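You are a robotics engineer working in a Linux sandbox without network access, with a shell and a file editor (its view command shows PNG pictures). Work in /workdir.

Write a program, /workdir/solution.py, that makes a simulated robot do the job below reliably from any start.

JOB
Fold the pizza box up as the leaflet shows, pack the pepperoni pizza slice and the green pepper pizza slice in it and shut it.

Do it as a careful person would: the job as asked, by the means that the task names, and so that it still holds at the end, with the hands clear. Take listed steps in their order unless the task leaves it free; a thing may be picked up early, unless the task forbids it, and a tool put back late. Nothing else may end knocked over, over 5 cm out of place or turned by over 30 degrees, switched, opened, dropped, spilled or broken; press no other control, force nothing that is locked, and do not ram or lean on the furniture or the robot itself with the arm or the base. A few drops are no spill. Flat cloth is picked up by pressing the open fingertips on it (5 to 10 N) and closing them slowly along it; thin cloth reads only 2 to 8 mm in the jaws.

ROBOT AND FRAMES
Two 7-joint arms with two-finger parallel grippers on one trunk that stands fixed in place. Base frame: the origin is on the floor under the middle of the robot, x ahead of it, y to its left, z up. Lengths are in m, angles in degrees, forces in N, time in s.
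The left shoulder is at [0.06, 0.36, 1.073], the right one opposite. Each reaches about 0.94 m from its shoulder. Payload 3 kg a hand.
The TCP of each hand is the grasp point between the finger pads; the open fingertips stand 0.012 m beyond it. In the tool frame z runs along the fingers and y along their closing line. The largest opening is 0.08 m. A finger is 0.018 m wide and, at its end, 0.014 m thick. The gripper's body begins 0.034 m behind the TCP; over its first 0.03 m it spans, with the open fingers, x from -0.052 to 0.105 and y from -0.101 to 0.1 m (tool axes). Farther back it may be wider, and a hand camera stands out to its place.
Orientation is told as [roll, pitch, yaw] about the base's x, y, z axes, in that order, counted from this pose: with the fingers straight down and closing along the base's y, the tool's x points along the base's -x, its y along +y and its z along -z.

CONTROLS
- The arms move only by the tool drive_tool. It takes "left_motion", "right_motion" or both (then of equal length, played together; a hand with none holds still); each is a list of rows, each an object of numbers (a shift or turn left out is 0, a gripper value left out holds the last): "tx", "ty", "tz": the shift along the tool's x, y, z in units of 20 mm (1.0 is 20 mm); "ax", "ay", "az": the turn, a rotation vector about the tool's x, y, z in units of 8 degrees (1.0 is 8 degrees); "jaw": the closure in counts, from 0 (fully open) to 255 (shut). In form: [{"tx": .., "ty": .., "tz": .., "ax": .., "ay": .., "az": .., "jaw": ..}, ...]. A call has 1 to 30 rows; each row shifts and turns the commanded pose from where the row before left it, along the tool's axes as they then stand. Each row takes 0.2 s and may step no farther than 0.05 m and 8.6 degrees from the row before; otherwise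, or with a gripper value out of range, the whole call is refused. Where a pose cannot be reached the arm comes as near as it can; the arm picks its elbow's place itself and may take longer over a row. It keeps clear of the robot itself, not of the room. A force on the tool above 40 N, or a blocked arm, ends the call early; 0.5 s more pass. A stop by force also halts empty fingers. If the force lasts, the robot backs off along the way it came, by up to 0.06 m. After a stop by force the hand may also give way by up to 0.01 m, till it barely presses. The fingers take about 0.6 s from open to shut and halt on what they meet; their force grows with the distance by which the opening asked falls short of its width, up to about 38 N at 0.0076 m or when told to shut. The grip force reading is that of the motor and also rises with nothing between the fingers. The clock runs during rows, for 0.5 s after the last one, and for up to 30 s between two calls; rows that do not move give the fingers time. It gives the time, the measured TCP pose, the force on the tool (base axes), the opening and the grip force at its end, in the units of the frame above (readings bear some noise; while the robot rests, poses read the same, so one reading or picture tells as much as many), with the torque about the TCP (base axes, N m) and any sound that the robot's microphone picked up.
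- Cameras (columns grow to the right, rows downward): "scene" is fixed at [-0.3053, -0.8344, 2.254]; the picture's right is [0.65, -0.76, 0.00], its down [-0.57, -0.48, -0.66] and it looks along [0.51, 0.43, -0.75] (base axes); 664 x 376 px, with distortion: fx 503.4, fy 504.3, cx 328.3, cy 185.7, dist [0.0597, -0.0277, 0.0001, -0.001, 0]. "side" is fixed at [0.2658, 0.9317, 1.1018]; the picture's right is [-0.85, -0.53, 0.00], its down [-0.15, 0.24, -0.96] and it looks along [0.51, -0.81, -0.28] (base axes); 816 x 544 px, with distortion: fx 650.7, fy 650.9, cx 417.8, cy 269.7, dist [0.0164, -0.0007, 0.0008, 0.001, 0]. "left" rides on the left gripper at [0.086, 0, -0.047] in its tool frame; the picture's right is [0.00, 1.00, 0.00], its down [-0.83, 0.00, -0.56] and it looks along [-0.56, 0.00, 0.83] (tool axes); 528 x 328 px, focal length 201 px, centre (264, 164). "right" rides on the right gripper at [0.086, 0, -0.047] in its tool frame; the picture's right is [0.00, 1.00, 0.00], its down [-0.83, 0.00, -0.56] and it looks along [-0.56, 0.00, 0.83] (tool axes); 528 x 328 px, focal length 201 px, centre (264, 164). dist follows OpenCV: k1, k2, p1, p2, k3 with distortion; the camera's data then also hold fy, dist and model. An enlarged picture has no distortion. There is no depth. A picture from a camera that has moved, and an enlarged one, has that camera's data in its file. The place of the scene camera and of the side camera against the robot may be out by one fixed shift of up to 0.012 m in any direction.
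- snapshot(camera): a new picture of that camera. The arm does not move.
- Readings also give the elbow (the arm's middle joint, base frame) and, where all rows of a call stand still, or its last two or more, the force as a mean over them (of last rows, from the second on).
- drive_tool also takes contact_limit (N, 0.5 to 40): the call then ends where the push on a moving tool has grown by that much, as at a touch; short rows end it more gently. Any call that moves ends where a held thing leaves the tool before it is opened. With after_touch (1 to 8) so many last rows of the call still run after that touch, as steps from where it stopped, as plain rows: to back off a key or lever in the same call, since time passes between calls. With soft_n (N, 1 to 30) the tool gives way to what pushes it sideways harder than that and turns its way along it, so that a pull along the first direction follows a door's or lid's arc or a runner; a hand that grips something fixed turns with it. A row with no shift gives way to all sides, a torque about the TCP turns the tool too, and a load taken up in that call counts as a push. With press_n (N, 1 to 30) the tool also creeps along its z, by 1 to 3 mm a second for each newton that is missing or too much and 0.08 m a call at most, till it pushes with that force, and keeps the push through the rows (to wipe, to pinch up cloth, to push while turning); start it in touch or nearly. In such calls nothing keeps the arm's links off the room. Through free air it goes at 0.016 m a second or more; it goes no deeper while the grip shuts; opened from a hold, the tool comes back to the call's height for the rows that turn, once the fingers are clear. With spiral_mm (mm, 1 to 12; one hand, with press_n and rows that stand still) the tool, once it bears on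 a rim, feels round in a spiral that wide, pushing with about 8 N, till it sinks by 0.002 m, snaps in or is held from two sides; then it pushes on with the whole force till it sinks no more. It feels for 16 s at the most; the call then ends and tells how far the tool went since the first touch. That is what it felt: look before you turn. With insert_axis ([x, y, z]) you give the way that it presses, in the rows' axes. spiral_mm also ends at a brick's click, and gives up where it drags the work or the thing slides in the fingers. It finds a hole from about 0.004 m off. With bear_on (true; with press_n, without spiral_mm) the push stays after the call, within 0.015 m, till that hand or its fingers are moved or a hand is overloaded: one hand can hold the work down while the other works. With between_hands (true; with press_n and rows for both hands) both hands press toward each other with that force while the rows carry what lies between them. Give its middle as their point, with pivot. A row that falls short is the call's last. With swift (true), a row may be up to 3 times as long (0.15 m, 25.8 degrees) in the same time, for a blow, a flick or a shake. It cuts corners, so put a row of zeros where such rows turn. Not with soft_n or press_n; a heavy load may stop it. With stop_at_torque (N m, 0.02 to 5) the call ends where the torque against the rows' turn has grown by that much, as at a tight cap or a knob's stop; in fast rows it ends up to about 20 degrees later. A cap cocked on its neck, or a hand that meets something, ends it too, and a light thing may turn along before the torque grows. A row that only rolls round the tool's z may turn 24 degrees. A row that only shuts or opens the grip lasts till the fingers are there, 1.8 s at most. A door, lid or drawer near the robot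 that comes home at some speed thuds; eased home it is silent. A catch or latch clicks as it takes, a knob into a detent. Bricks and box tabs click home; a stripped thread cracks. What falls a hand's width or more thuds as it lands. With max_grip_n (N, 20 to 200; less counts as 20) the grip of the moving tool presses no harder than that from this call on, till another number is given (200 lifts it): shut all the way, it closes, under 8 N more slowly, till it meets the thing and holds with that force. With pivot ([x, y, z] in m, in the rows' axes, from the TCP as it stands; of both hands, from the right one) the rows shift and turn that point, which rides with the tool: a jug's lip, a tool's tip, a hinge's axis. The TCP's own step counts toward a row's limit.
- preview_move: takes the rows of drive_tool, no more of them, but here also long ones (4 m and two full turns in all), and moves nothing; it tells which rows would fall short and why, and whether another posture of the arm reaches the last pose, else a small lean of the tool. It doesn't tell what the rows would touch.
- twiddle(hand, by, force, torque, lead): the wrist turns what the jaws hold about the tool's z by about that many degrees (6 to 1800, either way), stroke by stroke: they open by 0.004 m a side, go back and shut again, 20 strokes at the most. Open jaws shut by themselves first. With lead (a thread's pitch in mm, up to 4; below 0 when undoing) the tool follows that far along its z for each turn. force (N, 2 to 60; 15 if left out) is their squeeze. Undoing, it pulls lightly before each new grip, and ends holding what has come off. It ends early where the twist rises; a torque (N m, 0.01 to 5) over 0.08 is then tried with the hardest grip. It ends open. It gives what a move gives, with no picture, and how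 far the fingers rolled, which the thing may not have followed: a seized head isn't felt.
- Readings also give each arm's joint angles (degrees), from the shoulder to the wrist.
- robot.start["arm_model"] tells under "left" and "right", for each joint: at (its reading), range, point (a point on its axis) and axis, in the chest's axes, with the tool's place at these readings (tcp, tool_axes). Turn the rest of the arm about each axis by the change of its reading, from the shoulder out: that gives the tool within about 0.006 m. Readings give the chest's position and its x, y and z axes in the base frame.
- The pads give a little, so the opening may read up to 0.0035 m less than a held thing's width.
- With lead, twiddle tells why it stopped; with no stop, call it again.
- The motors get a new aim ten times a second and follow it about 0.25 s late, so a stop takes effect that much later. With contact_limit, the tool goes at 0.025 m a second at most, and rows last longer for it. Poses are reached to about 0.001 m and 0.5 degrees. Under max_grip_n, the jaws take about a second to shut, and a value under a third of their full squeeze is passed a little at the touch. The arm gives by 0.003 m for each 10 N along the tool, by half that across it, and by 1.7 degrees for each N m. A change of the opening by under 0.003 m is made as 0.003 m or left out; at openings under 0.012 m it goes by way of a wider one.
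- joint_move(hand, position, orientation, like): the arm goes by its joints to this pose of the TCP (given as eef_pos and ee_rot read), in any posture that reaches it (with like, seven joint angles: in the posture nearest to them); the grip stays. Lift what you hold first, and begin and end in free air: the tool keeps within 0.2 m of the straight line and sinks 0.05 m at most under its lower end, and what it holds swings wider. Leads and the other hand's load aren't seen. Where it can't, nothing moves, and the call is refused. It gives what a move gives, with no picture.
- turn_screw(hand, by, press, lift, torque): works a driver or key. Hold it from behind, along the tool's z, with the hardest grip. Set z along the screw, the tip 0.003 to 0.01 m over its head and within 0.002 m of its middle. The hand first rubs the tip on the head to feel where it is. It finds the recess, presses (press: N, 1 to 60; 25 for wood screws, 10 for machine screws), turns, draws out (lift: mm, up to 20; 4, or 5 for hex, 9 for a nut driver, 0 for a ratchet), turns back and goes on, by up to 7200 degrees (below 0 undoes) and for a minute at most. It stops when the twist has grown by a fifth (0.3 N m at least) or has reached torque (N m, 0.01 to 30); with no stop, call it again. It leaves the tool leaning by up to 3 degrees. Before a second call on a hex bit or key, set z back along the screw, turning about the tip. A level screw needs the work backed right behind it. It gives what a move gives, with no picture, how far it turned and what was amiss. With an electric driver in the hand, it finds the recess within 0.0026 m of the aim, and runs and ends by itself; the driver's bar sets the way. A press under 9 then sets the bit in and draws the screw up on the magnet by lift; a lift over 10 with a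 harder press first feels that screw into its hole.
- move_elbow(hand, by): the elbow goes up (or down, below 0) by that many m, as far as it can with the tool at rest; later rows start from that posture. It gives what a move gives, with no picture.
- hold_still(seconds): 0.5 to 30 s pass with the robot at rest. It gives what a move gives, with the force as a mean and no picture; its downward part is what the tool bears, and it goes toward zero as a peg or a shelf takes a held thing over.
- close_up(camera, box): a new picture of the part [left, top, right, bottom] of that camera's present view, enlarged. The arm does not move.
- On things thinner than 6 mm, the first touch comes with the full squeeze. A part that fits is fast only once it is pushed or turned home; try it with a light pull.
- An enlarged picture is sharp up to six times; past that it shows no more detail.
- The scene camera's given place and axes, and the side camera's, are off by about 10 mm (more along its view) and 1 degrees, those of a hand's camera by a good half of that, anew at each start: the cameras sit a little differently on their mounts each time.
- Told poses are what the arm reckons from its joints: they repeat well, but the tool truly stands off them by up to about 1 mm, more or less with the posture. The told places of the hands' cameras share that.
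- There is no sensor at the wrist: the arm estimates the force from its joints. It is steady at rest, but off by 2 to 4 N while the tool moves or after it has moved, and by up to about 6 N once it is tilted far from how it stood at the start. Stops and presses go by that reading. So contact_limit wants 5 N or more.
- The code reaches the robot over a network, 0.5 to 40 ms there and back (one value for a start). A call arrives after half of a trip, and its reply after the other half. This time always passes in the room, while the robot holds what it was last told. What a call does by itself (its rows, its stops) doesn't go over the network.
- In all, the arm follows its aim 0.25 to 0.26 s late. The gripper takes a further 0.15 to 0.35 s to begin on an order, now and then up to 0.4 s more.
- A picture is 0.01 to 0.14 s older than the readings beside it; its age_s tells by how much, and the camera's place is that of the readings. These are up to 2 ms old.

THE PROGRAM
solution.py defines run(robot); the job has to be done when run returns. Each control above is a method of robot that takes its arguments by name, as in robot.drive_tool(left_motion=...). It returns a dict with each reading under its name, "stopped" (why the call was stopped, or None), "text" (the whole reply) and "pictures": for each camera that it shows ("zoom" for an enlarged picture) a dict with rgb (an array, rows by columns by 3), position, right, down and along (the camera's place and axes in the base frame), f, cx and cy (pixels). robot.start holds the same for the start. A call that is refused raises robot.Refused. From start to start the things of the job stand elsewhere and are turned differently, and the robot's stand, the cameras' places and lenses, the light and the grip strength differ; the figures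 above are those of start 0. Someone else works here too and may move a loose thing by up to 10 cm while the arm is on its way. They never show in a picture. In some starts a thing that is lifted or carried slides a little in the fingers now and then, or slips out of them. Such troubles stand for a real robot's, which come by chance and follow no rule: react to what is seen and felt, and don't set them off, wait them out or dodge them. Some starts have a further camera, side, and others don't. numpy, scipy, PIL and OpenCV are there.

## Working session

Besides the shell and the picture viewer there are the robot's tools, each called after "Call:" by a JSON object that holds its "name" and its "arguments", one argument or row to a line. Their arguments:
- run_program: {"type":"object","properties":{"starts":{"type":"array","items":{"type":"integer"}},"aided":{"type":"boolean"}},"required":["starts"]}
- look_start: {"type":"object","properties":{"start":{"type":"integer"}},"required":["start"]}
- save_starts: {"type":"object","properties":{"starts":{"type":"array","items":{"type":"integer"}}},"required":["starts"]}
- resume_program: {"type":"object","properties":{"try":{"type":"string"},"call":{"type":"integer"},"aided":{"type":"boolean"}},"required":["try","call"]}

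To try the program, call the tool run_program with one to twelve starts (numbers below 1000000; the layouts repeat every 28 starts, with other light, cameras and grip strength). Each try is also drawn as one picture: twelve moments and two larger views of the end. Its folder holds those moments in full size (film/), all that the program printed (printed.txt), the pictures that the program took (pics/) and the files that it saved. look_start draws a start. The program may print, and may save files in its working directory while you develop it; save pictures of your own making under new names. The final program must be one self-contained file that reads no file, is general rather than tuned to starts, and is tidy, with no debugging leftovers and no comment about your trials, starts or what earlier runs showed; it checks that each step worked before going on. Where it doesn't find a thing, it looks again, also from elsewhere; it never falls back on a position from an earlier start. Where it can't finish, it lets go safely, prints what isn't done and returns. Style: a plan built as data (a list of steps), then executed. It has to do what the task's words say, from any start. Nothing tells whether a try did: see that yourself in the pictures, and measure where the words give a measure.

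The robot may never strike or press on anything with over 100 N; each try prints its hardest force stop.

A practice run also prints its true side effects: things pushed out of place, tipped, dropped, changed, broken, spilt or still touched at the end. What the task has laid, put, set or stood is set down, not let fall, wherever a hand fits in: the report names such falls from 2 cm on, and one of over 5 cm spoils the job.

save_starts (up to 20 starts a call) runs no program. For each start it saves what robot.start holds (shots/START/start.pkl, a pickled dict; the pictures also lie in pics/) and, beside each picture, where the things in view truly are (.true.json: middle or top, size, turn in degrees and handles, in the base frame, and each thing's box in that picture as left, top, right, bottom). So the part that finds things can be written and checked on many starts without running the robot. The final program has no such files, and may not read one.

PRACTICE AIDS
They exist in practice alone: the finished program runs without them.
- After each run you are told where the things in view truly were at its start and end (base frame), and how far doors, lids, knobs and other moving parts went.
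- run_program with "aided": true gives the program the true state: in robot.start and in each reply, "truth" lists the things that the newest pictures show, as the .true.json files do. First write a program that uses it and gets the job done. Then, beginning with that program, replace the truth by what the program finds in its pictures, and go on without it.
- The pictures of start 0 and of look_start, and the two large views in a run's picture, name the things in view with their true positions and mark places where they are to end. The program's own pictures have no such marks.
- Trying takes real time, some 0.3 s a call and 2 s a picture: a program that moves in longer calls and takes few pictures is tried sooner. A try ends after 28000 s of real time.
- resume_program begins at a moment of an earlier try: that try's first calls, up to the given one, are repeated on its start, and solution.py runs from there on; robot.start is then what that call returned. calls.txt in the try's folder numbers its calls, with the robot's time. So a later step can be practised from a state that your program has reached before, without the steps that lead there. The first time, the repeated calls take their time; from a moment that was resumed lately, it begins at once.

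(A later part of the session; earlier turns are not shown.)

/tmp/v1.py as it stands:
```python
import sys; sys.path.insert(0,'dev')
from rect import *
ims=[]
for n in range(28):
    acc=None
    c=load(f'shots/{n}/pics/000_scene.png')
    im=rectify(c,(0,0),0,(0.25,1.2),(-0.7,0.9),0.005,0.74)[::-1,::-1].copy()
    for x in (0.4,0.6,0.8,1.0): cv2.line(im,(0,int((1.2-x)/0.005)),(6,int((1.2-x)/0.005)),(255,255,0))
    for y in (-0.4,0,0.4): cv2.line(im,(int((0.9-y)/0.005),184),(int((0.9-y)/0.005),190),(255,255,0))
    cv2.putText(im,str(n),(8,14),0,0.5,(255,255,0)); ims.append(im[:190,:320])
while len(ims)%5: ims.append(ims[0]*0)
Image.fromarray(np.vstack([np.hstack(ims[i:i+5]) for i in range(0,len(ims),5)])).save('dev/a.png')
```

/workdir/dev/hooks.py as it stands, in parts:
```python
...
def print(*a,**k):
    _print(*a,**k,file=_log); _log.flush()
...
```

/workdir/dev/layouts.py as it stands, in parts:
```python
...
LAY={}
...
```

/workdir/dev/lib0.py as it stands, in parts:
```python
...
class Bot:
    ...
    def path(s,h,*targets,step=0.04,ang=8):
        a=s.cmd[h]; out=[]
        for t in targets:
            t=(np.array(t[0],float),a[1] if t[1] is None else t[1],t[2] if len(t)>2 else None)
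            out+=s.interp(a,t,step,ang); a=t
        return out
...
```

```bash
cd /workdir; cat src/f_tray.py src/g_lid.py src/h_pack.py
```

```text
class Pinch:
    """A hold on a standing side by its faces."""

    def __init__(self, hand, s, v, yaw, lean):
        self.hand, self.s, self.v, self.yaw, self.lean, self.angle = hand, s, v, yaw, lean, 90.0

    def pose(self, box, gap=None):
        at = (self.s * (91.5 + 26 * cos(self.angle)), self.v, 1.5 + 26 * sin(self.angle))
        return box.pose(at, grip(self.yaw, (U, self.lean), (V, self.s * (90 - self.angle))), gap=gap)

    def take(self, cell, then=()):
        rig, name = cell.rig, SIDES[self.s] + " side"
        self.angle = min(cell.folds[name], 90)
        cell.travel(self.hand, self.pose(cell.box, 40).shifted(90 * Z), [self.pose(box) for box in (cell.box, *then)])
        cell.look(self.hand)
        rig.move(self.hand, self.pose(cell.box).shifted(35 * Z), self.pose(cell.box), step=15)
        rig.jaws(self.hand, 0, 6)
        if not 0.8 < rig.gap(self.hand) < 6:
            raise Trouble("the jaws missed the %s" % name)

    def press(self, cell, force):
        cell.rig.move(self.hand, self.pose(cell.box).shifted(cell.rig.give(self.hand, -force * Z)), step=2)

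    def carry(self, cell, boxes):
        cell.rig.move(self.hand, *(self.pose(box).shifted(0.5 * Z) for box in boxes), step=15, angle=5)
        cell.box = boxes[-1]

    def release(self, cell):
        cell.rig.move(self.hand, self.pose(cell.box), step=3)
        cell.rig.jaws(self.hand, 30, 4)
        cell.rig.shift(self.hand, 90 * Z, step=20)


def hold_pose(box, e):
    """A fingertip on the flat wall at the front (e = -1) or back (e = 1) end."""
    R = grip(90 - 90 * e, (U, -20 * e))
    return box.pose((0, 5 + 130 * e, CARD), R, lowest(R, 20), 20)


def ear_pose(box, s, e, angle, side=84.0):
    """The shut fingers against the outer face of an ear, and the way they push."""
    R = grip(90 + 90 * s, (U, -17 * e), (V, 7 * s))
    up, inward = vec(s * cos(side), 0, sin(side)), vec(-s * sin(side), 0, cos(side))
    along, normal = e * V * cos(angle) + inward * sin(angle), inward * cos(angle) - e * V * sin(angle)
    thickness = max(R @ vec(x, y, 0) @ normal for x in (-9, 9) for y in (-14, 14))
    at = vec(s * 91.5, e * 93.2, 1.5) + 11.5 * up + 36 * along - (1.5 + thickness) * normal
    return box.pose((*at[:2], 13 + 36 * along[2]), R, gap=0), box.way(*normal)


def fold_ears(cell, e, over=145.0):
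    """One hand holds the blank down while the other pushes the two ears at one end round past square."""
    rig, hand = cell.rig, HANDS[e < 0]
    holder = other(hand)
    cell.aside(hand)
    cell.travel(holder, hold_pose(cell.box, -e).shifted(100 * Z))
    cell.look(holder)
    rise = rig.touch(holder, hold_pose(cell.box, -e))
    rig.move(holder, hold_pose(cell.box, -e).shifted(rise * Z + rig.give(holder, -20 * Z)), step=2)
    for s in SIDES:
        name, side = "%s %s ear" % (SIDES[s], "front" if e < 0 else "back"), SIDES[s] + " side"
        if cell.folds.get(name, 0.0) > 70:
            continue

        def at(angle, push=0.0):
            pose, way = ear_pose(cell.box, s, e, angle, cell.folds[side])
            return pose.shifted(rig.give(hand, push * way))

        start = cell.folds.get(name, 0.0) - 20
        cell.travel(hand, at(start).shifted(70 * Z), [at(over)])
        cell.look(hand)
        rig.move(hand, at(start).shifted(45 * Z), at(start), step=15)
        rig.move(hand, *(at(angle, 1.2) for angle in np.linspace(start + 8, over, 18)), step=10)
        rig.wait(8)
        note(cell, hand, name)
        rig.move(hand, *(at(angle) for angle in np.linspace(over - 8, 66, 7)), at(66).shifted(80 * Z), step=12)
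        cell.folds[name] = 0.59 * over
        cell.look(hand, {name: 12.0})
    rig.shift(holder, rig.give(holder, 20 * Z) + 2 * Z, step=4)
    rig.shift(holder, 100 * Z)


LANE, LIFT = -50.0, 50.0
FRONT_PINCH = Pinch("left", -1, 62, -90, -25)


def front_toe(box, v, z, gap, lean):
    """The pose with the back of the finger that is nearer to the lid at a point."""
    return box.pose((LANE, v, z), grip(180, (U, lean)), (0, -gap / 2 - 14, 12), gap)


def front_pad(box, v, z, gap, lean):
    """The pose with the tip of the other finger's pad at a point."""
    return box.pose((LANE, v, z), grip(180, (U, lean)), (0, gap / 2, 12), gap)


def front_edge(box, angle, overlap, raised=0.0):
    """The back of the leaning finger against the front end's edge, when that has been swung up by an angle."""
    length = 104.3 - min(0.12 * angle, 1.5) - np.clip(0.4 * (angle - 45), 0, 12) - overlap
    under = np.interp(angle, (45, 70), (10, 0))
    return front_toe(box, -96.5 - length * cos(angle) - 1.5 * sin(angle) + under * sin(22),
                     raised + length * sin(angle) - under * cos(22), 20, 22)


def roll_front(cell):
    """Swings the front wall up, rolls its inner half over the ears and rocks it till its tabs click into the base."""
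    rig, pinch, hand = cell.rig, FRONT_PINCH, "right"
    cell.aside(hand)
    pinch.take(cell)
    box, raised = cell.box, LIFT - 5
    cell.travel(hand, front_edge(box, 0, -25, raised).shifted(50 * Z), [front_pad(box, -99, 13, 22, 0)])
    pinch.angle = 90.0
    rig.move(pinch.hand, pinch.pose(box), pinch.pose(box).shifted(LIFT * Z), step=8, angle=3)
    rig.move(hand, front_edge(box, 0, -25, raised), front_edge(box, 0, -5, raised), step=15)
    note(cell, hand, "near")
    rig.move(hand, front_edge(box, 0, 2.5, raised), step=2)
    note(cell, hand, "edge")
    drops = np.linspace(2.5, LIFT, 20)
    angles = np.degrees(np.arcsin(drops * raised / LIFT / 100))
    rig.play({pinch.hand: [pinch.pose(box).shifted((LIFT - drop) * Z) for drop in drops],
              hand: [front_edge(box, angle, min(2.5 + angle / 4, 5), raised * (1 - drop / LIFT)) for drop, angle in zip(drops, angles)]})
    pinch.press(cell, 12)
    note(cell, hand, "down")
    rig.move(hand, *(front_edge(box, angle, np.interp(angle, (26, 70), (5, 0))) for angle in range(30, 91, 4)))
    note(cell, hand, "up")
    cell.folds["front wall"] = 60.0
    rig.play({hand: stepped(lambda *key: front_toe(box, *key), [(-97, 93, 20, 22), (-78, 88, 40, 30), (-61, 76, 58, 38)])})
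    note(cell, hand, "over")
    keys = [(-118, 32, 58, 38), (-98, 38, 42, 38), (-98, 38, 42, 18), (-98, 37, 42, 0), (-98.5, 28, 38, 0), (-99, 20, 30, 0), (-99, 13, 22, 0)]
    rig.move(hand, *stepped(lambda *key: front_pad(box, *key), keys), step=10, angle=4)
    note(cell, hand, "rolled")
    rig.jaws(hand, 0, 6)
    before = rig.clicks
    for _ in range(4):
        middle = -98 + rig.gap(hand) / 2
        for keys in ([(middle, 22, 0), (-91, 23, 12), (-93, 24, 24)], [(-93, 24, 24), (-93, 22, 10), (-93, 21, 0)], [(-93, 21, 0), (-93, 17, -4)]):
            rig.move(hand, *(box.pose((LANE, v, z), grip(180, (U, lean)), (0, 0, 3.5)) for v, z, lean in between(keys, (1, 0.7, 2))))
            if rig.clicks - before >= 2:
                break
        if rig.clicks - before >= 2:
            break
    rig.jaws(hand, 40, 4)
    rig.move(hand, front_pad(box, -125, 120, 40, 10), step=20)
    pinch.release(cell)
    cell.folds.update({"front wall": 90.0, "wall top": 80.0, "inner wall": 100.0, "left front ear": 90.0, "right front ear": 90.0,
                       "left side": 90.0, "right side": 90.0})
    cell.look(hand, {"front wall": 15.0})


NEAR_PINCH, FAR_PINCH = Pinch("right", -1, -40, 90, 20), Pinch("left", 1, -20, 90, 0)
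RAISED = {"back wall": 34.0, "lid": 4.0}
UNSURE_LID = {"back wall": 12.0, "lid": 4.0}


def lid_edge(box, angle, out=0.0):
    """The backs of the leaning fingers under the flap's edge, with the whole lid swung up by an angle."""
    low, lean = np.interp(angle, (10, 50, 90), (26, 24, 18)), np.interp(angle, (20, 60, 90), (30, 18, 5))
    at = (0, 96.5 + 270.5 * cos(angle) + 1.5 * sin(angle) - low * sin(lean) / cos(lean) + out, 1.5 + 270.5 * sin(angle) - low)
    return box.pose(at, grip(-90, (U, -lean)), (-9, 0, 12), 50)


def raise_lid(cell):
    """Tips the tray so that the other hand gets under the lid, which then swings the back wall up and lets it spring back."""
    rig, pinch, hand = cell.rig, NEAR_PINCH, "left"
    cell.aside(hand)
    pinch.take(cell)
    box, start = cell.box, max(cell.folds.get("back wall", 0.0) + cell.folds.get("lid", 0.0) - 5, 9)
    cell.travel(hand, lid_edge(box, start, 40).shifted(60 * Z), [lid_edge(box, 94)])
    tips = [pinch.pose(box.turned(vec(0, -98, 0), U, angle)) for angle in range(0, 13, 2)]
    rig.play({pinch.hand: tips})
    rig.move(hand, lid_edge(box, start, 30), lid_edge(box, start), step=10)
    rig.play({pinch.hand: tips[::-1]})
    pinch.press(cell, 8)
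    rig.move(hand, *(lid_edge(box, angle) for angle in np.arange(start + 1, 96, 3)))
    rig.wait(8)
    note(cell, hand, "up")
    rig.move(hand, *(lid_edge(box, angle) for angle in range(90, 34, -5)), lid_edge(box, 40, 40).shifted(40 * Z))
    cell.folds.update(RAISED)
    pinch.release(cell)
    cell.look(pinch.hand, UNSURE_LID)


# The lid's rims: where the jaws take each, how they point, and how far it is bent to stay half folded.
RIM_GRIPS = {"flap": ((5, 349), tool(-(cos(20) * V + sin(20) * U), U), 113.0),
             "right wing": ((102, 282), tool(-(cos(70) * V + sin(70) * U), V), 100.0),
             "left wing": ((-102, 282), tool(-(cos(70) * V - sin(70) * U), V), 100.0)}


def rim_pose(box, folds, name, angle, gap=None):
    at, R, _ = RIM_GRIPS[name]
    return panel(box, name, {**folds, name: angle}).pose((*at, 1.5), R, gap=gap)


def bend_rim(cell, name, pinch):
    """One hand holds the tray while the other takes a wing or the flap by its faces and bends it past square."""
    rig, hand, over, start = cell.rig, other(pinch.hand), RIM_GRIPS[name][2], cell.folds.get(name, 0.0)
    cell.aside(hand)
    pinch.take(cell)
    pinch.press(cell, 8)

    def at(angle, gap=None):
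        return rim_pose(cell.box, cell.folds, name, angle, gap)

    cell.travel(hand, at(start, 70).back(60), [at(over / 2), at(over)])
    rig.move(hand, at(start), step=15)
    rig.jaws(hand, 0, 7)
    note(cell, hand, "pinch")
    if not 0.8 < rig.gap(hand) < 6:
        raise Trouble("the jaws missed the %s" % name)
    rig.move(hand, *(at(angle) for angle in np.linspace(start, over, 20)))
    rig.wait(8)
    note(cell, hand, "over")
    rig.move(hand, *(at(angle) for angle in np.linspace(over, 0.58 * over, 7)))
    rig.jaws(hand, 30, 4)
    rig.move(hand, rig.aim[hand].back(60), step=20)
    cell.folds[name] = 0.58 * over
    cell.park(hand)
    pinch.release(cell)
    cell.look(pinch.hand, {**UNSURE_LID, name: 15.0})


def swung(angle):
    """The folds of the back wall and lid when the lid has been swung up by an angle in all."""
    wall = np.interp(angle, (0, 97, 115, 125), (0, 84, 89, 90))
    return {"back wall": wall, "lid": angle - wall}


def cradle(box, s, angle, rest):
    """The shut fingers against a wing's outer face, pressing it the squarer the farther the lid has swung."""
    share = np.interp(angle, (80, 112), (0, 1))
    wing, R = rest + (93 - rest) * share, turn(V, -97 * s) @ turn(U, 15) @ tool(Z, -s * U)
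    normal = vec(s * sin(wing), 0, -cos(wing))
    spot = min((vec(x, y, 12) for x in (-9, 9) for y in (-14, 14)), key=lambda corner: R @ corner @ normal)
    at = vec(s * (87 + 24 * cos(wing) - 1.5 * min(1, 3 * share)), 283, 1.5 + 24 * sin(wing)) + 1.5 * normal
    return panel(box, "lid", swung(angle)).pose(at, R, spot, 0)


def tuck_wings(cell, end=152.0):
    """Both hands swing the lid over by its wings and squeeze these so that they go down inside the side walls."""
    rig, signs = cell.rig, {"left": 1, "right": -1}
    cell.inspect("left", UNSURE_LID)
    start = cell.folds["back wall"] + cell.folds["lid"] - 8

    def at(hand, angle):
        return cradle(cell.box, signs[hand], angle, cell.folds[SIDES[signs[hand]] + " wing"])

    for hand in HANDS:
        cell.travel(hand, at(hand, start).back(40), [at(hand, 90), at(hand, end)], 30)
    rig.play({hand: rig.line(hand, [at(hand, start)], 12) for hand in HANDS})
    for stop in (80, 112, 130, 140, 146, end):
        if stop > start:
            rig.play({hand: [at(hand, angle) for angle in np.arange(stop, start, -2.5)[::-1]] for hand in HANDS})
            start = stop
            for hand in HANDS: note(cell, hand, stop)
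    rig.wait(5)
    cell.folds.update(swung(end), **{"left wing": 88.0, "right wing": 88.0})
    rig.play({hand: rig.line(hand, [at(hand, end).back(15)], 5) for hand in HANDS})
    rig.play({hand: rig.line(hand, [at(hand, end).back(60).shifted(160 * Z)], 25) for hand in HANDS})
    cell.park("right")
    cell.inspect("left", {"back wall": 5.0, "lid": 12.0, "flap": 8.0})


def block_pose(box, out=0.0, z=30.0):
    """The fingertips behind the back wall, so that the box cannot slide back."""
    return box.pose((0, 98 + out, z), grip(-90, (U, -28)), (-9, 0, 12), 70)


def astride(box, lid, gap, beyond, lean):
    """One finger on the lid and the other before its flap, a distance beyond the flap's crease."""
    R = turn(U, lean) @ tool(Z, U)
    at = (0, 327.7 + beyond, gap * sin(lean))
    return panel(box, "lid", {"back wall": 90.0, "lid": lid}).pose(at, R, (0, np.sign(R[1, 1]) * gap / 2, 12), gap)


def shut_lid(cell):
    """Draws the flap in with one finger, while the other presses the lid down till the flap is behind the front wall."""
    rig, hand, blocker = cell.rig, "left", "right"
    cell.inspect(hand, {"lid": 5.0})
    box, start = cell.box, min(cell.folds["back wall"] + cell.folds["lid"] - 94, 62)
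    cell.aside(hand)
    cell.travel(blocker, block_pose(box, 35, 160))
    rig.move(blocker, block_pose(box, 35, 110), block_pose(box, 15))
    rig.move(blocker, block_pose(box, 0.5), step=5)
    keys = [(start, 80, 22, 20), (66, 80, 21, 20), (68, 50, -6.5, 20), (76, 50, -6.5, 20), (82, 50, -6.5, 20), (83, 60, 4, 12), (88, 60, 0, 0)]
    cell.travel(hand, astride(box, *keys[0]).shifted(110 * Z), [astride(box, *keys[-1])])
    rig.move(hand, astride(box, *keys[0]), step=15)
    for pair in zip(keys, keys[1:]):
        rig.move(hand, *(astride(box, *key) for key in between(pair, (1.5, 5, 5, 2))), step=4)
        note(cell, hand, pair[1])
    rig.wait(5)
    cell.folds.update({"back wall": 90.0, "lid": 90.0, "flap": 90.0})
    rig.shift(hand, 12 * Z, step=4)
    rig.shift(hand, 120 * Z)
    cell.park(hand)
    rig.move(blocker, block_pose(box, 20), block_pose(box, 35, 130), step=15)
    cell.park(blocker)
    cell.inspect(hand, {"back wall": 5.0, "lid": 12.0})


PLACES = (47.0, -31.0)


def slice_pose(where, yaw, up=0.0, along=0.0, lean=0.0, tilt=0.0, gap=None):
    """The jaws across a slice, their lowest corner a little above what it lies on."""
    R = grip(yaw, (U, lean), (V, tilt))
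    drop = (R @ (vec(0, 0, 12) - lowest(R, 66)))[2]
    return where.pose((0, along, drop + up + (1.5 if tilt else 3.5) - SLICE), R, gap=gap)


def slice_place(box, v, up=0.0, gap=None):
    return box.pose((0, v, CARD + 4.2 + up), grip(0), gap=gap)


def sight_slice(cell, name, hand="right"):
    """Looks at a slice from nearby, and from farther off if it is not there any more."""
    rig, known = cell.rig, cell.slices[name].origin
    shoulder = rig.arms[hand].points[1]
    yaw = np.degrees(np.arctan2(*(known - shoulder)[1::-1]))
    for height, radius, swing in ((130, 130, 0), (260, 260, 0), (300, 450, 35)):
        R = grip(yaw + swing)
        eye = Pose(known + height * Z, R, 80)
        while rig.arms[hand].spare(eye.p, -Z) < 30 or cell.room.clearance(hull(eye)).min() < 15:
            eye = eye.shifted(10 * R[:, 0] + 2 * Z)
        cell.travel(hand, eye)
        shot = cell.view(cell.shoot(hand))
        found, score = max((find_slice(shot, name, vec(*known[:2], TABLE + SLICE + under), radius) for under in (BOARD, 0)), key=lambda each: each[1])
        print("SLICE", name, found.origin, found.yaw, score, slicerr(cell, name, found))
        if score > 0.58:
            cell.slices[name] = found
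            if height > 130 or np.linalg.norm(found.origin - known) > 50:
                return sight_slice(cell, name, hand)
            return found
    raise Trouble("the %s slice is not to be seen" % name)


def clasp(cell, hand, pose, then):
    """Comes down over a slice and closes gently, till the jaws just bear on it."""
    rig = cell.rig
    cell.travel(hand, pose.shifted(70 * Z, 76), [pose, *then])
    rig.move(hand, pose.shifted(25 * Z), pose, step=12)
    rig.settle(hand, pose)
    for gap in (64, 60, 56.5, 53):
        rig.jaws(hand, gap, 4)
        note(cell, hand, gap)


def pack_slice(cell, name, v, hand="right"):
    rig = cell.rig
    cell.aside(other(hand))
    cell.travel(hand, slice_place(cell.box, v - 30, 130, 80))
    cell.look(hand)
    where = sight_slice(cell, name)
    yaw = min((-90, 90), key=lambda each: abs(wrap(where.yaw + each - 40)))
    clasp(cell, hand, slice_pose(where, yaw), [slice_place(cell.box, v)])
    rig.move(hand, slice_pose(where, yaw, 25), step=5)
    note(cell, hand, "lifted")
    rig.move(hand, slice_pose(where, yaw, 62), step=12)
    rig.move(hand, slice_place(cell.box, min(v, 10), 68), step=25, angle=6)
    note(cell, hand, "over")
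    rig.move(hand, slice_place(cell.box, v, 45), slice_place(cell.box, v, 7), step=12)
    rig.move(hand, slice_place(cell.box, v), step=3)
    note(cell, hand, "down")
    rig.jaws(hand, 59, 4)
    rig.move(hand, slice_place(cell.box, v, 50), slice_place(cell.box, v - 30, 130, 80), step=20)
    shot = cell.view(cell.shoot(hand))
    found, score = find_slice(shot, name, cell.box.point(0, v, CARD + SLICE), 40)
    print("SLICE", name, cell.box.local(found.origin), found.yaw, score, slicerr(cell, name, found))
```

```bash
cd /workdir; cat dev/hooks.py; cat dev/e31.py dev/e32.py dev/e33.py; cat dev/layouts.py
```

```text
# ---------------- dev only ----------------
import pickle, sys, time
from PIL import Image
_log=open('log.txt','w'); _print=print
def print(*a,**k):
    _print(*a,**k,file=_log); _log.flush()
np.set_printoptions(suppress=True,linewidth=220,precision=1)
def _seg(a,b,n=8): return a+(b-a)*np.linspace(0,1,n)[:,None]
HB=[((-9,9),(-54,54),(-5,12)),((-24,24),(-101,101),(-60,-34)),((-31,31),(-103,103),(-108,-60)),((-53,-28),(-18,18),(-80,-43)),((75,108),(-17,17),(-81,-48))]
def _boxpts(bx,d=12):
    g=[np.linspace(a,b,max(2,int((b-a)/d)+1)) for a,b in bx]
    return np.stack(np.meshgrid(*g),-1).reshape(-1,3)
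HP=np.vstack([_boxpts(b) for b in HB[1:]])
def spheres(arm,q):
    P,A,p,R=arm.forward(np.array(q,float)); z=R[:,2]
    S=[np.c_[_seg(P[0],P[2]),[65]*8],np.c_[_seg(P[2],P[3],3),[68]*3],np.c_[_seg(P[3],P[4],10),[58]*10],np.c_[_seg(P[4],p-210*z,3),[55]*3],np.c_[_seg(p-250*z,p-150*z,4),[52,52,48,44]]]
    b=-arm.outward*A[5]; f=(P[3]-P[4])/np.linalg.norm(P[3]-P[4])
    S.append(np.array([[*(P[4]+75*b),55],[*(P[4]+85*b+50*f),40],[*(P[4]+80*b+100*f),35],[*(P[4]+55*b+160*f),40]]))
    return np.vstack(S),p,R
def boxdist(pts,p,R,gap):
    L=(pts-p)@R; out=[]
    for i,b in enumerate(HB):
        b=np.array(b,float)
        if i==0: b[1]=(-gap/2-24,gap/2+24); b[2]=(-34,12)
        d=np.maximum(b[:,0]-L,L-b[:,1]); out.append(np.linalg.norm(np.maximum(d,0),axis=1)+np.minimum(d.max(1),0))
    return np.min(out,0)
def clearance(rig):
    S={h:spheres(rig.arms[h],rig.read[h+'_joint angles']) for h in HANDS}
    a,b=S['left'][0],S['right'][0]
    arm=(np.linalg.norm(a[:,None,:3]-b[None,:,:3],axis=2)-a[:,3:]-b[:,3]).min()
    hand=1e9
    for h,o in(('left','right'),('right','left')):
        s,p,R=S[h]; s2,p2,R2=S[o]
        hand=min(hand,(boxdist(s2[:,:3],p,R,rig.gap(h))-s2[:,3]).min(),boxdist(HP@R2.T+p2,p,R,rig.gap(h)).min())
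    return round(arm),round(hand)
def tableclear(arm,q,edge=430):
    S=spheres(arm,q)[0]; return round(float((np.hypot(np.maximum(S[:,2]-740,0),np.maximum(edge-S[:,0],0))-S[:,3]).min()))
def handclear(P,g):
    out=1e9
    for h,o in(('left','right'),('right','left')):
        z=P[o].R[:,2]; p=P[o].p
        out=min(out,boxdist(HP@P[o].R.T+p,P[h].p,P[h].R,g[h]).min(),(boxdist(_seg(p-250*z,p-150*z,4),P[h].p,P[h].R,g[h])-[52,52,48,44]).min())
    return out
HIDE=[]
import base64,zlib,os
_Rig=Rig
SHORT=lambda k:k.replace('left ','L').replace('right ','R').replace('front ','f').replace('back ','b').replace('lid w','w').replace('lid f','f').replace(' ','')
class Rig(_Rig):
    def __init__(s,robot):
        s.T={}; s.k=0; s.cams={}; s.n=N0; s.robot=robot; s.aided='truth' in robot.start or AIDED
        st=dict(robot.start)
        s.eat(st)
        if 'left_eef_pos' not in st or 'chest position' not in st: st.update(robot.hold_still(seconds=0.5)); s.n+=1
        st.setdefault('arm_model',ARM_MODEL)
        class P: pass
        p=P(); p.start=st
        _Rig.__init__(s,p); s.robot=robot
    def eat(s,r):
        for t in r.get('truth',[]) or []: s.T[t['name'].replace('pizza box ','')]=t; t['n']=s.n
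    def call(s,name,**a):
        try: r=_Rig.call(s,name,**a)
        except s.robot.Refused as e:
            s.n+=1; print('REFUSED',s.n,name,str(e)[:200]); raise
        s.n+=1; s.eat(r)
        if r.get('stopped'): print('STOP',s.n,name,r['stopped'][:160])
        for l in r['text'].split('\n'):
            if 'out of reach' in l: print('SHORT',s.n,l[:160])
            if 'sound' in l or 'heard' in l: print('SOUND',s.n,l[:100])
        if name in('drive_tool','joint_move'):
            c=clearance(s)
            c=(*c,*[tableclear(s.arms[h],s.read[h+'_joint angles']) for h in HANDS])
            if min(c)<6: print('CLEAR',s.n,c)
        return r
    def play(s,paths,**o):
        n=max(map(len,paths.values())); g={h:s.gap(h) for h in HANDS}; worst=1e9
        for i in range(n):
            P={h:(paths[h][min(i,len(paths[h])-1)] if h in paths else s.aim[h]) for h in HANDS}
            for h in HANDS: g[h]=g[h] if P[h].gap is None else P[h].gap
            if np.linalg.norm(P['left'].p-P['right'].p)<330: worst=min(worst,handclear(P,g))
        if worst<6: print('HANDS near',s.n,round(worst))
        return _Rig.play(s,paths,**o)
    def zoom(s,cam,P,rad):
        if cam not in s.cams: s.cams[cam]=s.call('snapshot',camera=cam)['pictures'][cam]
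        pic=s.cams[cam]
        d=P/1000-pic['position']; z=d@pic['along']
        u=pic['cx']+pic['f']*(d@pic['right'])/z; v=pic['cy']+pic['f']*(d@pic['down'])/z; r=pic['f']*rad/1000/z
        H,W=pic['rgb'].shape[:2]; ru=r*W/H
        return s.call('close_up',camera=cam,box=[int(max(0,u-ru)),int(max(0,v-r)),int(min(W,u+ru)),int(min(H,v+r))])['pictures']['zoom']
    def save(s,img,tag):
        Image.fromarray(img).save('v%03d_%s.png'%(s.n,str(tag).replace(' ','')))
    def true(s):
        M={'pizza box':(0,0),'right side':(91.5,0),'left side':(-91.5,0),'front wall':(0,-96.5),'back wall':(0,96.5)}
        ks=[k for k in M if k in s.T and s.T[k]['n']==s.n]
        if len(ks)<2: return None
        A=np.array([M[k] for k in ks]);Q=1000*np.array([s.T[k].get('pivot',s.T[k]['centre'])[:2] for k in ks]);a=A-A.mean(0);q=Q-Q.mean(0)
        th=np.degrees(np.arctan2((a[:,0]*q[:,1]-a[:,1]*q[:,0]).sum(),(a*q).sum()))
        return Frame((*(Q.mean(0)-turn(Z,th)[:2,:2]@A.mean(0)),740),th)
    def angles(s):
        return ' '.join('%s=%d'%(SHORT(k),round(t['now'])) for k,t in sorted(s.T.items()) if "now" in t and t['n']==s.n and abs(t["now"])>1.5 and not any(x in k for x in HIDE))
def boxerr(cell):
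    T=cell.rig.true()
    return '' if T is None else 'err %s'%np.r_[T.local(cell.box.origin)[:2],wrap(cell.box.yaw-T.yaw)]
def slicerr(cell,name,f):
    t=cell.rig.T.get(name+' pizza slice')
    if not t or t['n']!=cell.rig.n: return ''
    T=Frame(1000*np.array(t['centre']),t['yaw']); return 'err %s'%np.r_[T.local(f.origin),wrap(f.yaw-T.yaw)]
VERBOSE=1; PEEK=None
def note(cell,h,tag,extra=''):
    r=cell.rig; B=cell.box; p=r.pose(h); t=''
    if not VERBOSE: return
    if PEEK and r.aided:
        r.save(r.zoom(PEEK[0],B.point(*PEEK[1]),PEEK[2])['rgb'],tag); t=boxerr(cell)+' '+r.angles()
    print(' ',r.n,tag,h[0],np.ravel(extra) if len(extra) else B.local(p.p+12*p.R[:,2]),'e',(p.p-r.aim[h].p)@B.axes,'F',(r.force(h)@B.axes).round(),'w %.1f %.0f'%(r.gap(h),r.read[h+'_grip_force']),t)
_Cell=Cell
class Cell(_Cell):
    def __init__(s,robot):
        _Cell.__init__(s,robot)
        if STATE:
            d=pickle.loads(zlib.decompress(base64.b64decode(STATE)))
            F=lambda x: Frame(*x)
            s.mounts,s.calibrated,s.folds=d['mounts'],d['calibrated'],d['folds']; s.box=F(d['box']); s.slices={k:F(v) for k,v in d['slices'].items()}
            s.room=Room.__new__(Room); s.room.edge=d['edge']; s.room.maps=[m.astype(np.float32) for m in d['maps']]
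            s.rig.aim={h:Pose(*d['aim'][h]) for h in HANDS}; s.__dict__.update(d['more'])
    def dump(s,tag=''):
        F=lambda f:(f.origin,f.axes)
        if s.room is None: return
        d=dict(mounts=s.mounts,calibrated=s.calibrated,folds=s.folds,box=F(s.box),slices={k:F(v) for k,v in s.slices.items()},edge=s.room.edge,maps=[np.clip(m,-300,300).astype(np.int16) for m in s.room.maps],aim={h:(a.p,a.R,a.gap) for h,a in s.rig.aim.items()},more={k:v for k,v in s.__dict__.items() if k in('done','packed','clicks')})
        open('state%03d.b64'%s.rig.n,'wb').write(base64.b64encode(zlib.compress(pickle.dumps(d))))
        print('STATE',s.rig.n,tag)
    def shoot(s,hand):
        shot=_Cell.shoot(s,hand)
        if s.box is not None:
            T=s.rig.true()
            pickle.dump(dict(hand=hand,pic=dict(rgb=shot.rgb.astype(np.uint8),f=shot.f,cx=shot.centre[0]+.5,cy=shot.centre[1]+.5,position=shot.origin/1000,right=shot.axes[:,0],down=shot.axes[:,1],along=shot.axes[:,2]),tcp=shot.tcp,mount=s.mounts[hand],box=(s.box.origin,s.box.axes),folds=dict(s.folds),true=T and (T.origin,T.axes),T=dict(s.rig.T),n=s.rig.n),open('shot%03d.pkl'%s.rig.n,'wb'))
        return shot
    def calibrate(s,hand):
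        if hand in s.calibrated: return
        _Cell.calibrate(s,hand); print('CAL',s.rig.n,hand,s.mounts[hand],boxerr(s))
    def look(s,hand,*a,**k):
        try: d=_Cell.look(s,hand,*a,**k)
        except Trouble:
            print('LOST',s.rig.n,hand,sum(s.fits.values()),s.rig.angles()); raise
        print('LOOK',s.rig.n,hand[0],np.r_[s.box.origin[:2],s.box.yaw].round(),'moved %.1f'%d,boxerr(s),sum(s.fits.values()),' '.join('%s=%d'%(SHORT(k),round(v)) for k,v in sorted(s.folds.items()) if abs(v)>1.5 and not any(x in k for x in HIDE)),'|',s.rig.angles())
        return d
def run(robot):
    global PEEK
    c=Cell(robot)
    PEEK=('side',(-60,50,30),130)
    fold_side(c,'left',-1,50,-90)
def run(robot):
    global PEEK
    c=Cell(robot)
    PEEK=('scene',(0,0,30),200)
    fold_side(c,'left',1,50,-90); c.dump('sides')
    c.calibrate('right'); c.dump('cal')
    fold_ears(c,1); c.dump('back ears')
    fold_ears(c,-1); c.dump('front ears')
    PEEK=('side',(0,-100,40),140); HIDE[:]=['back ear']
    roll_front(c); c.dump('front')
def mv(c,p,G):
    c.aside(other(p.hand)); p.take(c,[G]); B=c.box
    p.carry(c,[Frame(B.origin+(G.origin-B.origin)*k,B.yaw+(G.yaw-B.yaw)*k) for k in np.linspace(0,1,12)]); p.release(c); c.look(p.hand)
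def run(robot):
    global PEEK
    c=Cell(robot); HIDE[:]=["ear","front wall","inner","top","side"]
    PEEK=('scene',(0,120,80),250)
    mv(c,NEAR_PINCH,Frame((620,150,740),20))
    raise_lid(c); c.dump('lid')
    bend_rim(c,'flap',NEAR_PINCH); c.dump('flap')
    mv(c,NEAR_PINCH,Frame((645,120,740),80))
    bend_rim(c,'right wing',NEAR_PINCH); c.dump('rw')
    bend_rim(c,'left wing',FAR_PINCH); c.dump('lw')
    for n,v in zip(SLICES,PLACES): pack_slice(c,n,v)
    c.dump('packed')
    tuck_wings(c); c.dump('tucked')
    shut_lid(c)
import json,glob
LAY={}
for n in range(28):
    T={}
    for f in glob.glob(f'/workdir/shots/{n}/pics/*.true.json'):
        d_=json.load(open(f))
        for t in (d_ if isinstance(d_,list) else d_.get('things',d_)): T[t['name']]=t
    LAY[n]=T
```

View /workdir/start0/pics/000_scene.png

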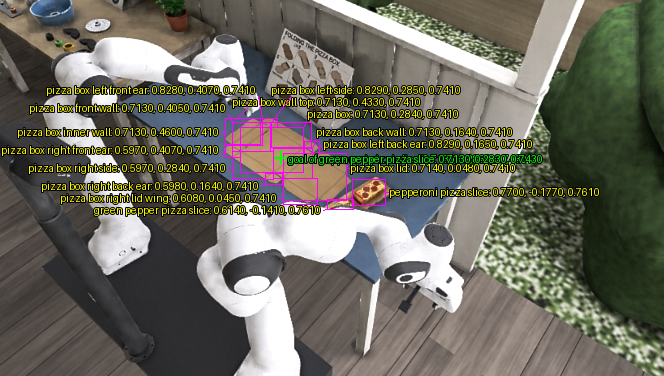

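```bash
cd /workdir; cat dev/v7.py; cat dev/last.sh; ls runs | tail -8; ls /tmp/rooms.pkl; python3 - <<'E'
import sys; sys.path.insert(0,'dev')
from layouts import LAY
for n in range(28):
    T=LAY[n]
    s=' '.join('%s(%d,%d,%d)'%(k[:5],1000*t['centre'][0],1000*t['centre'][1],t.get('yaw',0)) for k,t in T.items() if 'slice' in k or 'leaf' in k or k=='pizza box' or 'box' not in k)
    print(n,s)
E
```

```text
exec(open('/workdir/dev/v1.py').read()); exec(open('/workdir/dev/layouts.py').read())
ims=[]; ROOMS={}
class Fixed(Shot): pass
for n in range(28):
    d=pickle.load(open(f'/workdir/shots/{n}/start.pkl','rb')); S=[Shot(h,d['pictures'][h],1000*np.array(d[h+'_eef_pos'])) for h in HANDS]
    b=LAY[n]['pizza box']; T=Frame((*(1000*np.array(b['centre'][:2])),740),b['yaw']); row=[]; SL=[]
    t=time.time()
    for k in('pepperoni','green pepper'):
        tr=LAY[n][k+' pizza slice']; F=Frame((*(1000*np.array(tr['centre'][:2])),770),tr['yaw']); SL.append(F)
        f,sc=find_slice(S[1],k,vec(720,-180,768),400); row.append('%s %.2f'%(np.r_[F.local(f.origin)[:2],wrap(f.yaw-F.yaw)].round(),sc))
    t=time.time()-t
    S2=S+[Shot('x',d['pictures'][c],vec(0,0,0)) for c in('scene','side')]
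    room=Room(S2,T,SL); ROOMS[n]=(room.edge,room.maps)
    print(n,*row,'%.1f'%t,room.edge,Room(S,T,SL).edge)
    im=np.dstack([np.uint8(room.maps[0]>0)*150,np.uint8(room.maps[1]>0)*100,np.uint8(room.XS[:,None]+0*room.YS<room.edge)*200]).astype(np.uint8)
    for k,(_,_,_,o) in PANELS.items(): cv2.polylines(im,[room.cells(place(T,np.array([(*p,0) for p in o],float)))[:,::-1].copy()],True,(255,255,255),1)
    im=np.ascontiguousarray(im[40:210][::-1,::-1]); cv2.putText(im,str(n),(3,15),0,0.6,(255,255,0),2); ims.append(im)
cv2.imwrite('/workdir/dev/a.png',np.vstack([np.hstack(ims[i:i+4]) for i in range(0,28,4)]))
pickle.dump(ROOMS,open('/tmp/rooms.pkl','wb'))
#!/bin/bash
ls -d /workdir/runs/* | tail -1
063_start16
063_start4
064_start1
065_start1
066_start1
067_start1
068_start1
069_start1
/tmp/rooms.pkl
0 pizza(713,284,-180) peppe(770,-177,80) green(614,-141,75)
1 pizza(642,87,-3) peppe(618,-292,-115) green(759,-367,-120) servi(688,-329,-118)
2 pizza(731,213,-8) peppe(679,-252,-72) green(833,-210,-77) servi(756,-231,-75)
3 pizza(700,198,-8) peppe(737,-217,-95) green(896,-240,-100)
4 pizza(681,253,29) peppe(693,-55,-88) green(853,-57,-93) servi(773,-56,-91)
5 pizza(660,252,-19) peppe(703,-234,-13) green(747,-80,-18)
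6 pizza(691,119,36) peppe(704,-260,-46) green(825,-156,-51) servi(764,-208,-49)
7 pizza(629,203,28) peppe(847,-62,142) green(743,-183,137) servi(795,-123,139)
8 pizza(691,179,-9) peppe(840,-300,88) green(681,-286,83) servi(760,-293,85)
9 pizza(651,179,-22) peppe(733,-260,46) green(624,-143,41) servi(678,-201,43)
10 pizza(714,93,0) peppe(701,-193,-93) green(860,-209,-98) servi(780,-201,-96)
11 pizza(692,393,8) peppe(841,-92,151) green(756,-227,146) servi(799,-160,148)
12 pizza(723,166,-1) peppe(710,-190,144) green(609,-314,139) servi(659,-252,141)
13 pizza(649,226,24) peppe(865,-125,123) green(726,-205,118)
14 pizza(616,98,17) peppe(901,-168,141) green(793,-287,136)
15 pizza(615,70,-13) peppe(801,-428,32) green(723,-288,27)
16 pizza(571,301,-8) peppe(789,-85,75) green(637,-34,70) servi(713,-60,72)
17 pizza(635,232,22) peppe(685,-181,-30) green(773,-47,-35)
18 pizza(653,84,-8) peppe(705,-428,20) green(658,-275,15)
19 pizza(687,230,-5) peppe(906,-234,62) green(770,-151,57)
20 pizza(640,282,9) peppe(783,-66,-168) green(809,-224,-173)
21 pizza(644,249,3) peppe(862,-58,175) green(839,-216,170)
22 pizza(682,236,4) peppe(621,-101,-136) green(727,-221,-141) servi(674,-161,-139)
23 pizza(700,110,-7) peppe(913,-218,90) green(753,-211,85)
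24 pizza(616,134,-3) peppe(591,-345,1) green(598,-185,-4) servi(595,-265,-2)
25 pizza(703,151,0) peppe(754,-128,89) green(594,-118,84) servi(674,-123,86)
26 pizza(699,178,38) peppe(668,-200,-60) green(812,-129,-65) servi(740,-164,-63)
27 pizza(663,161,3) peppe(778,-101,121) green(636,-175,116) servi(707,-138,118)
```

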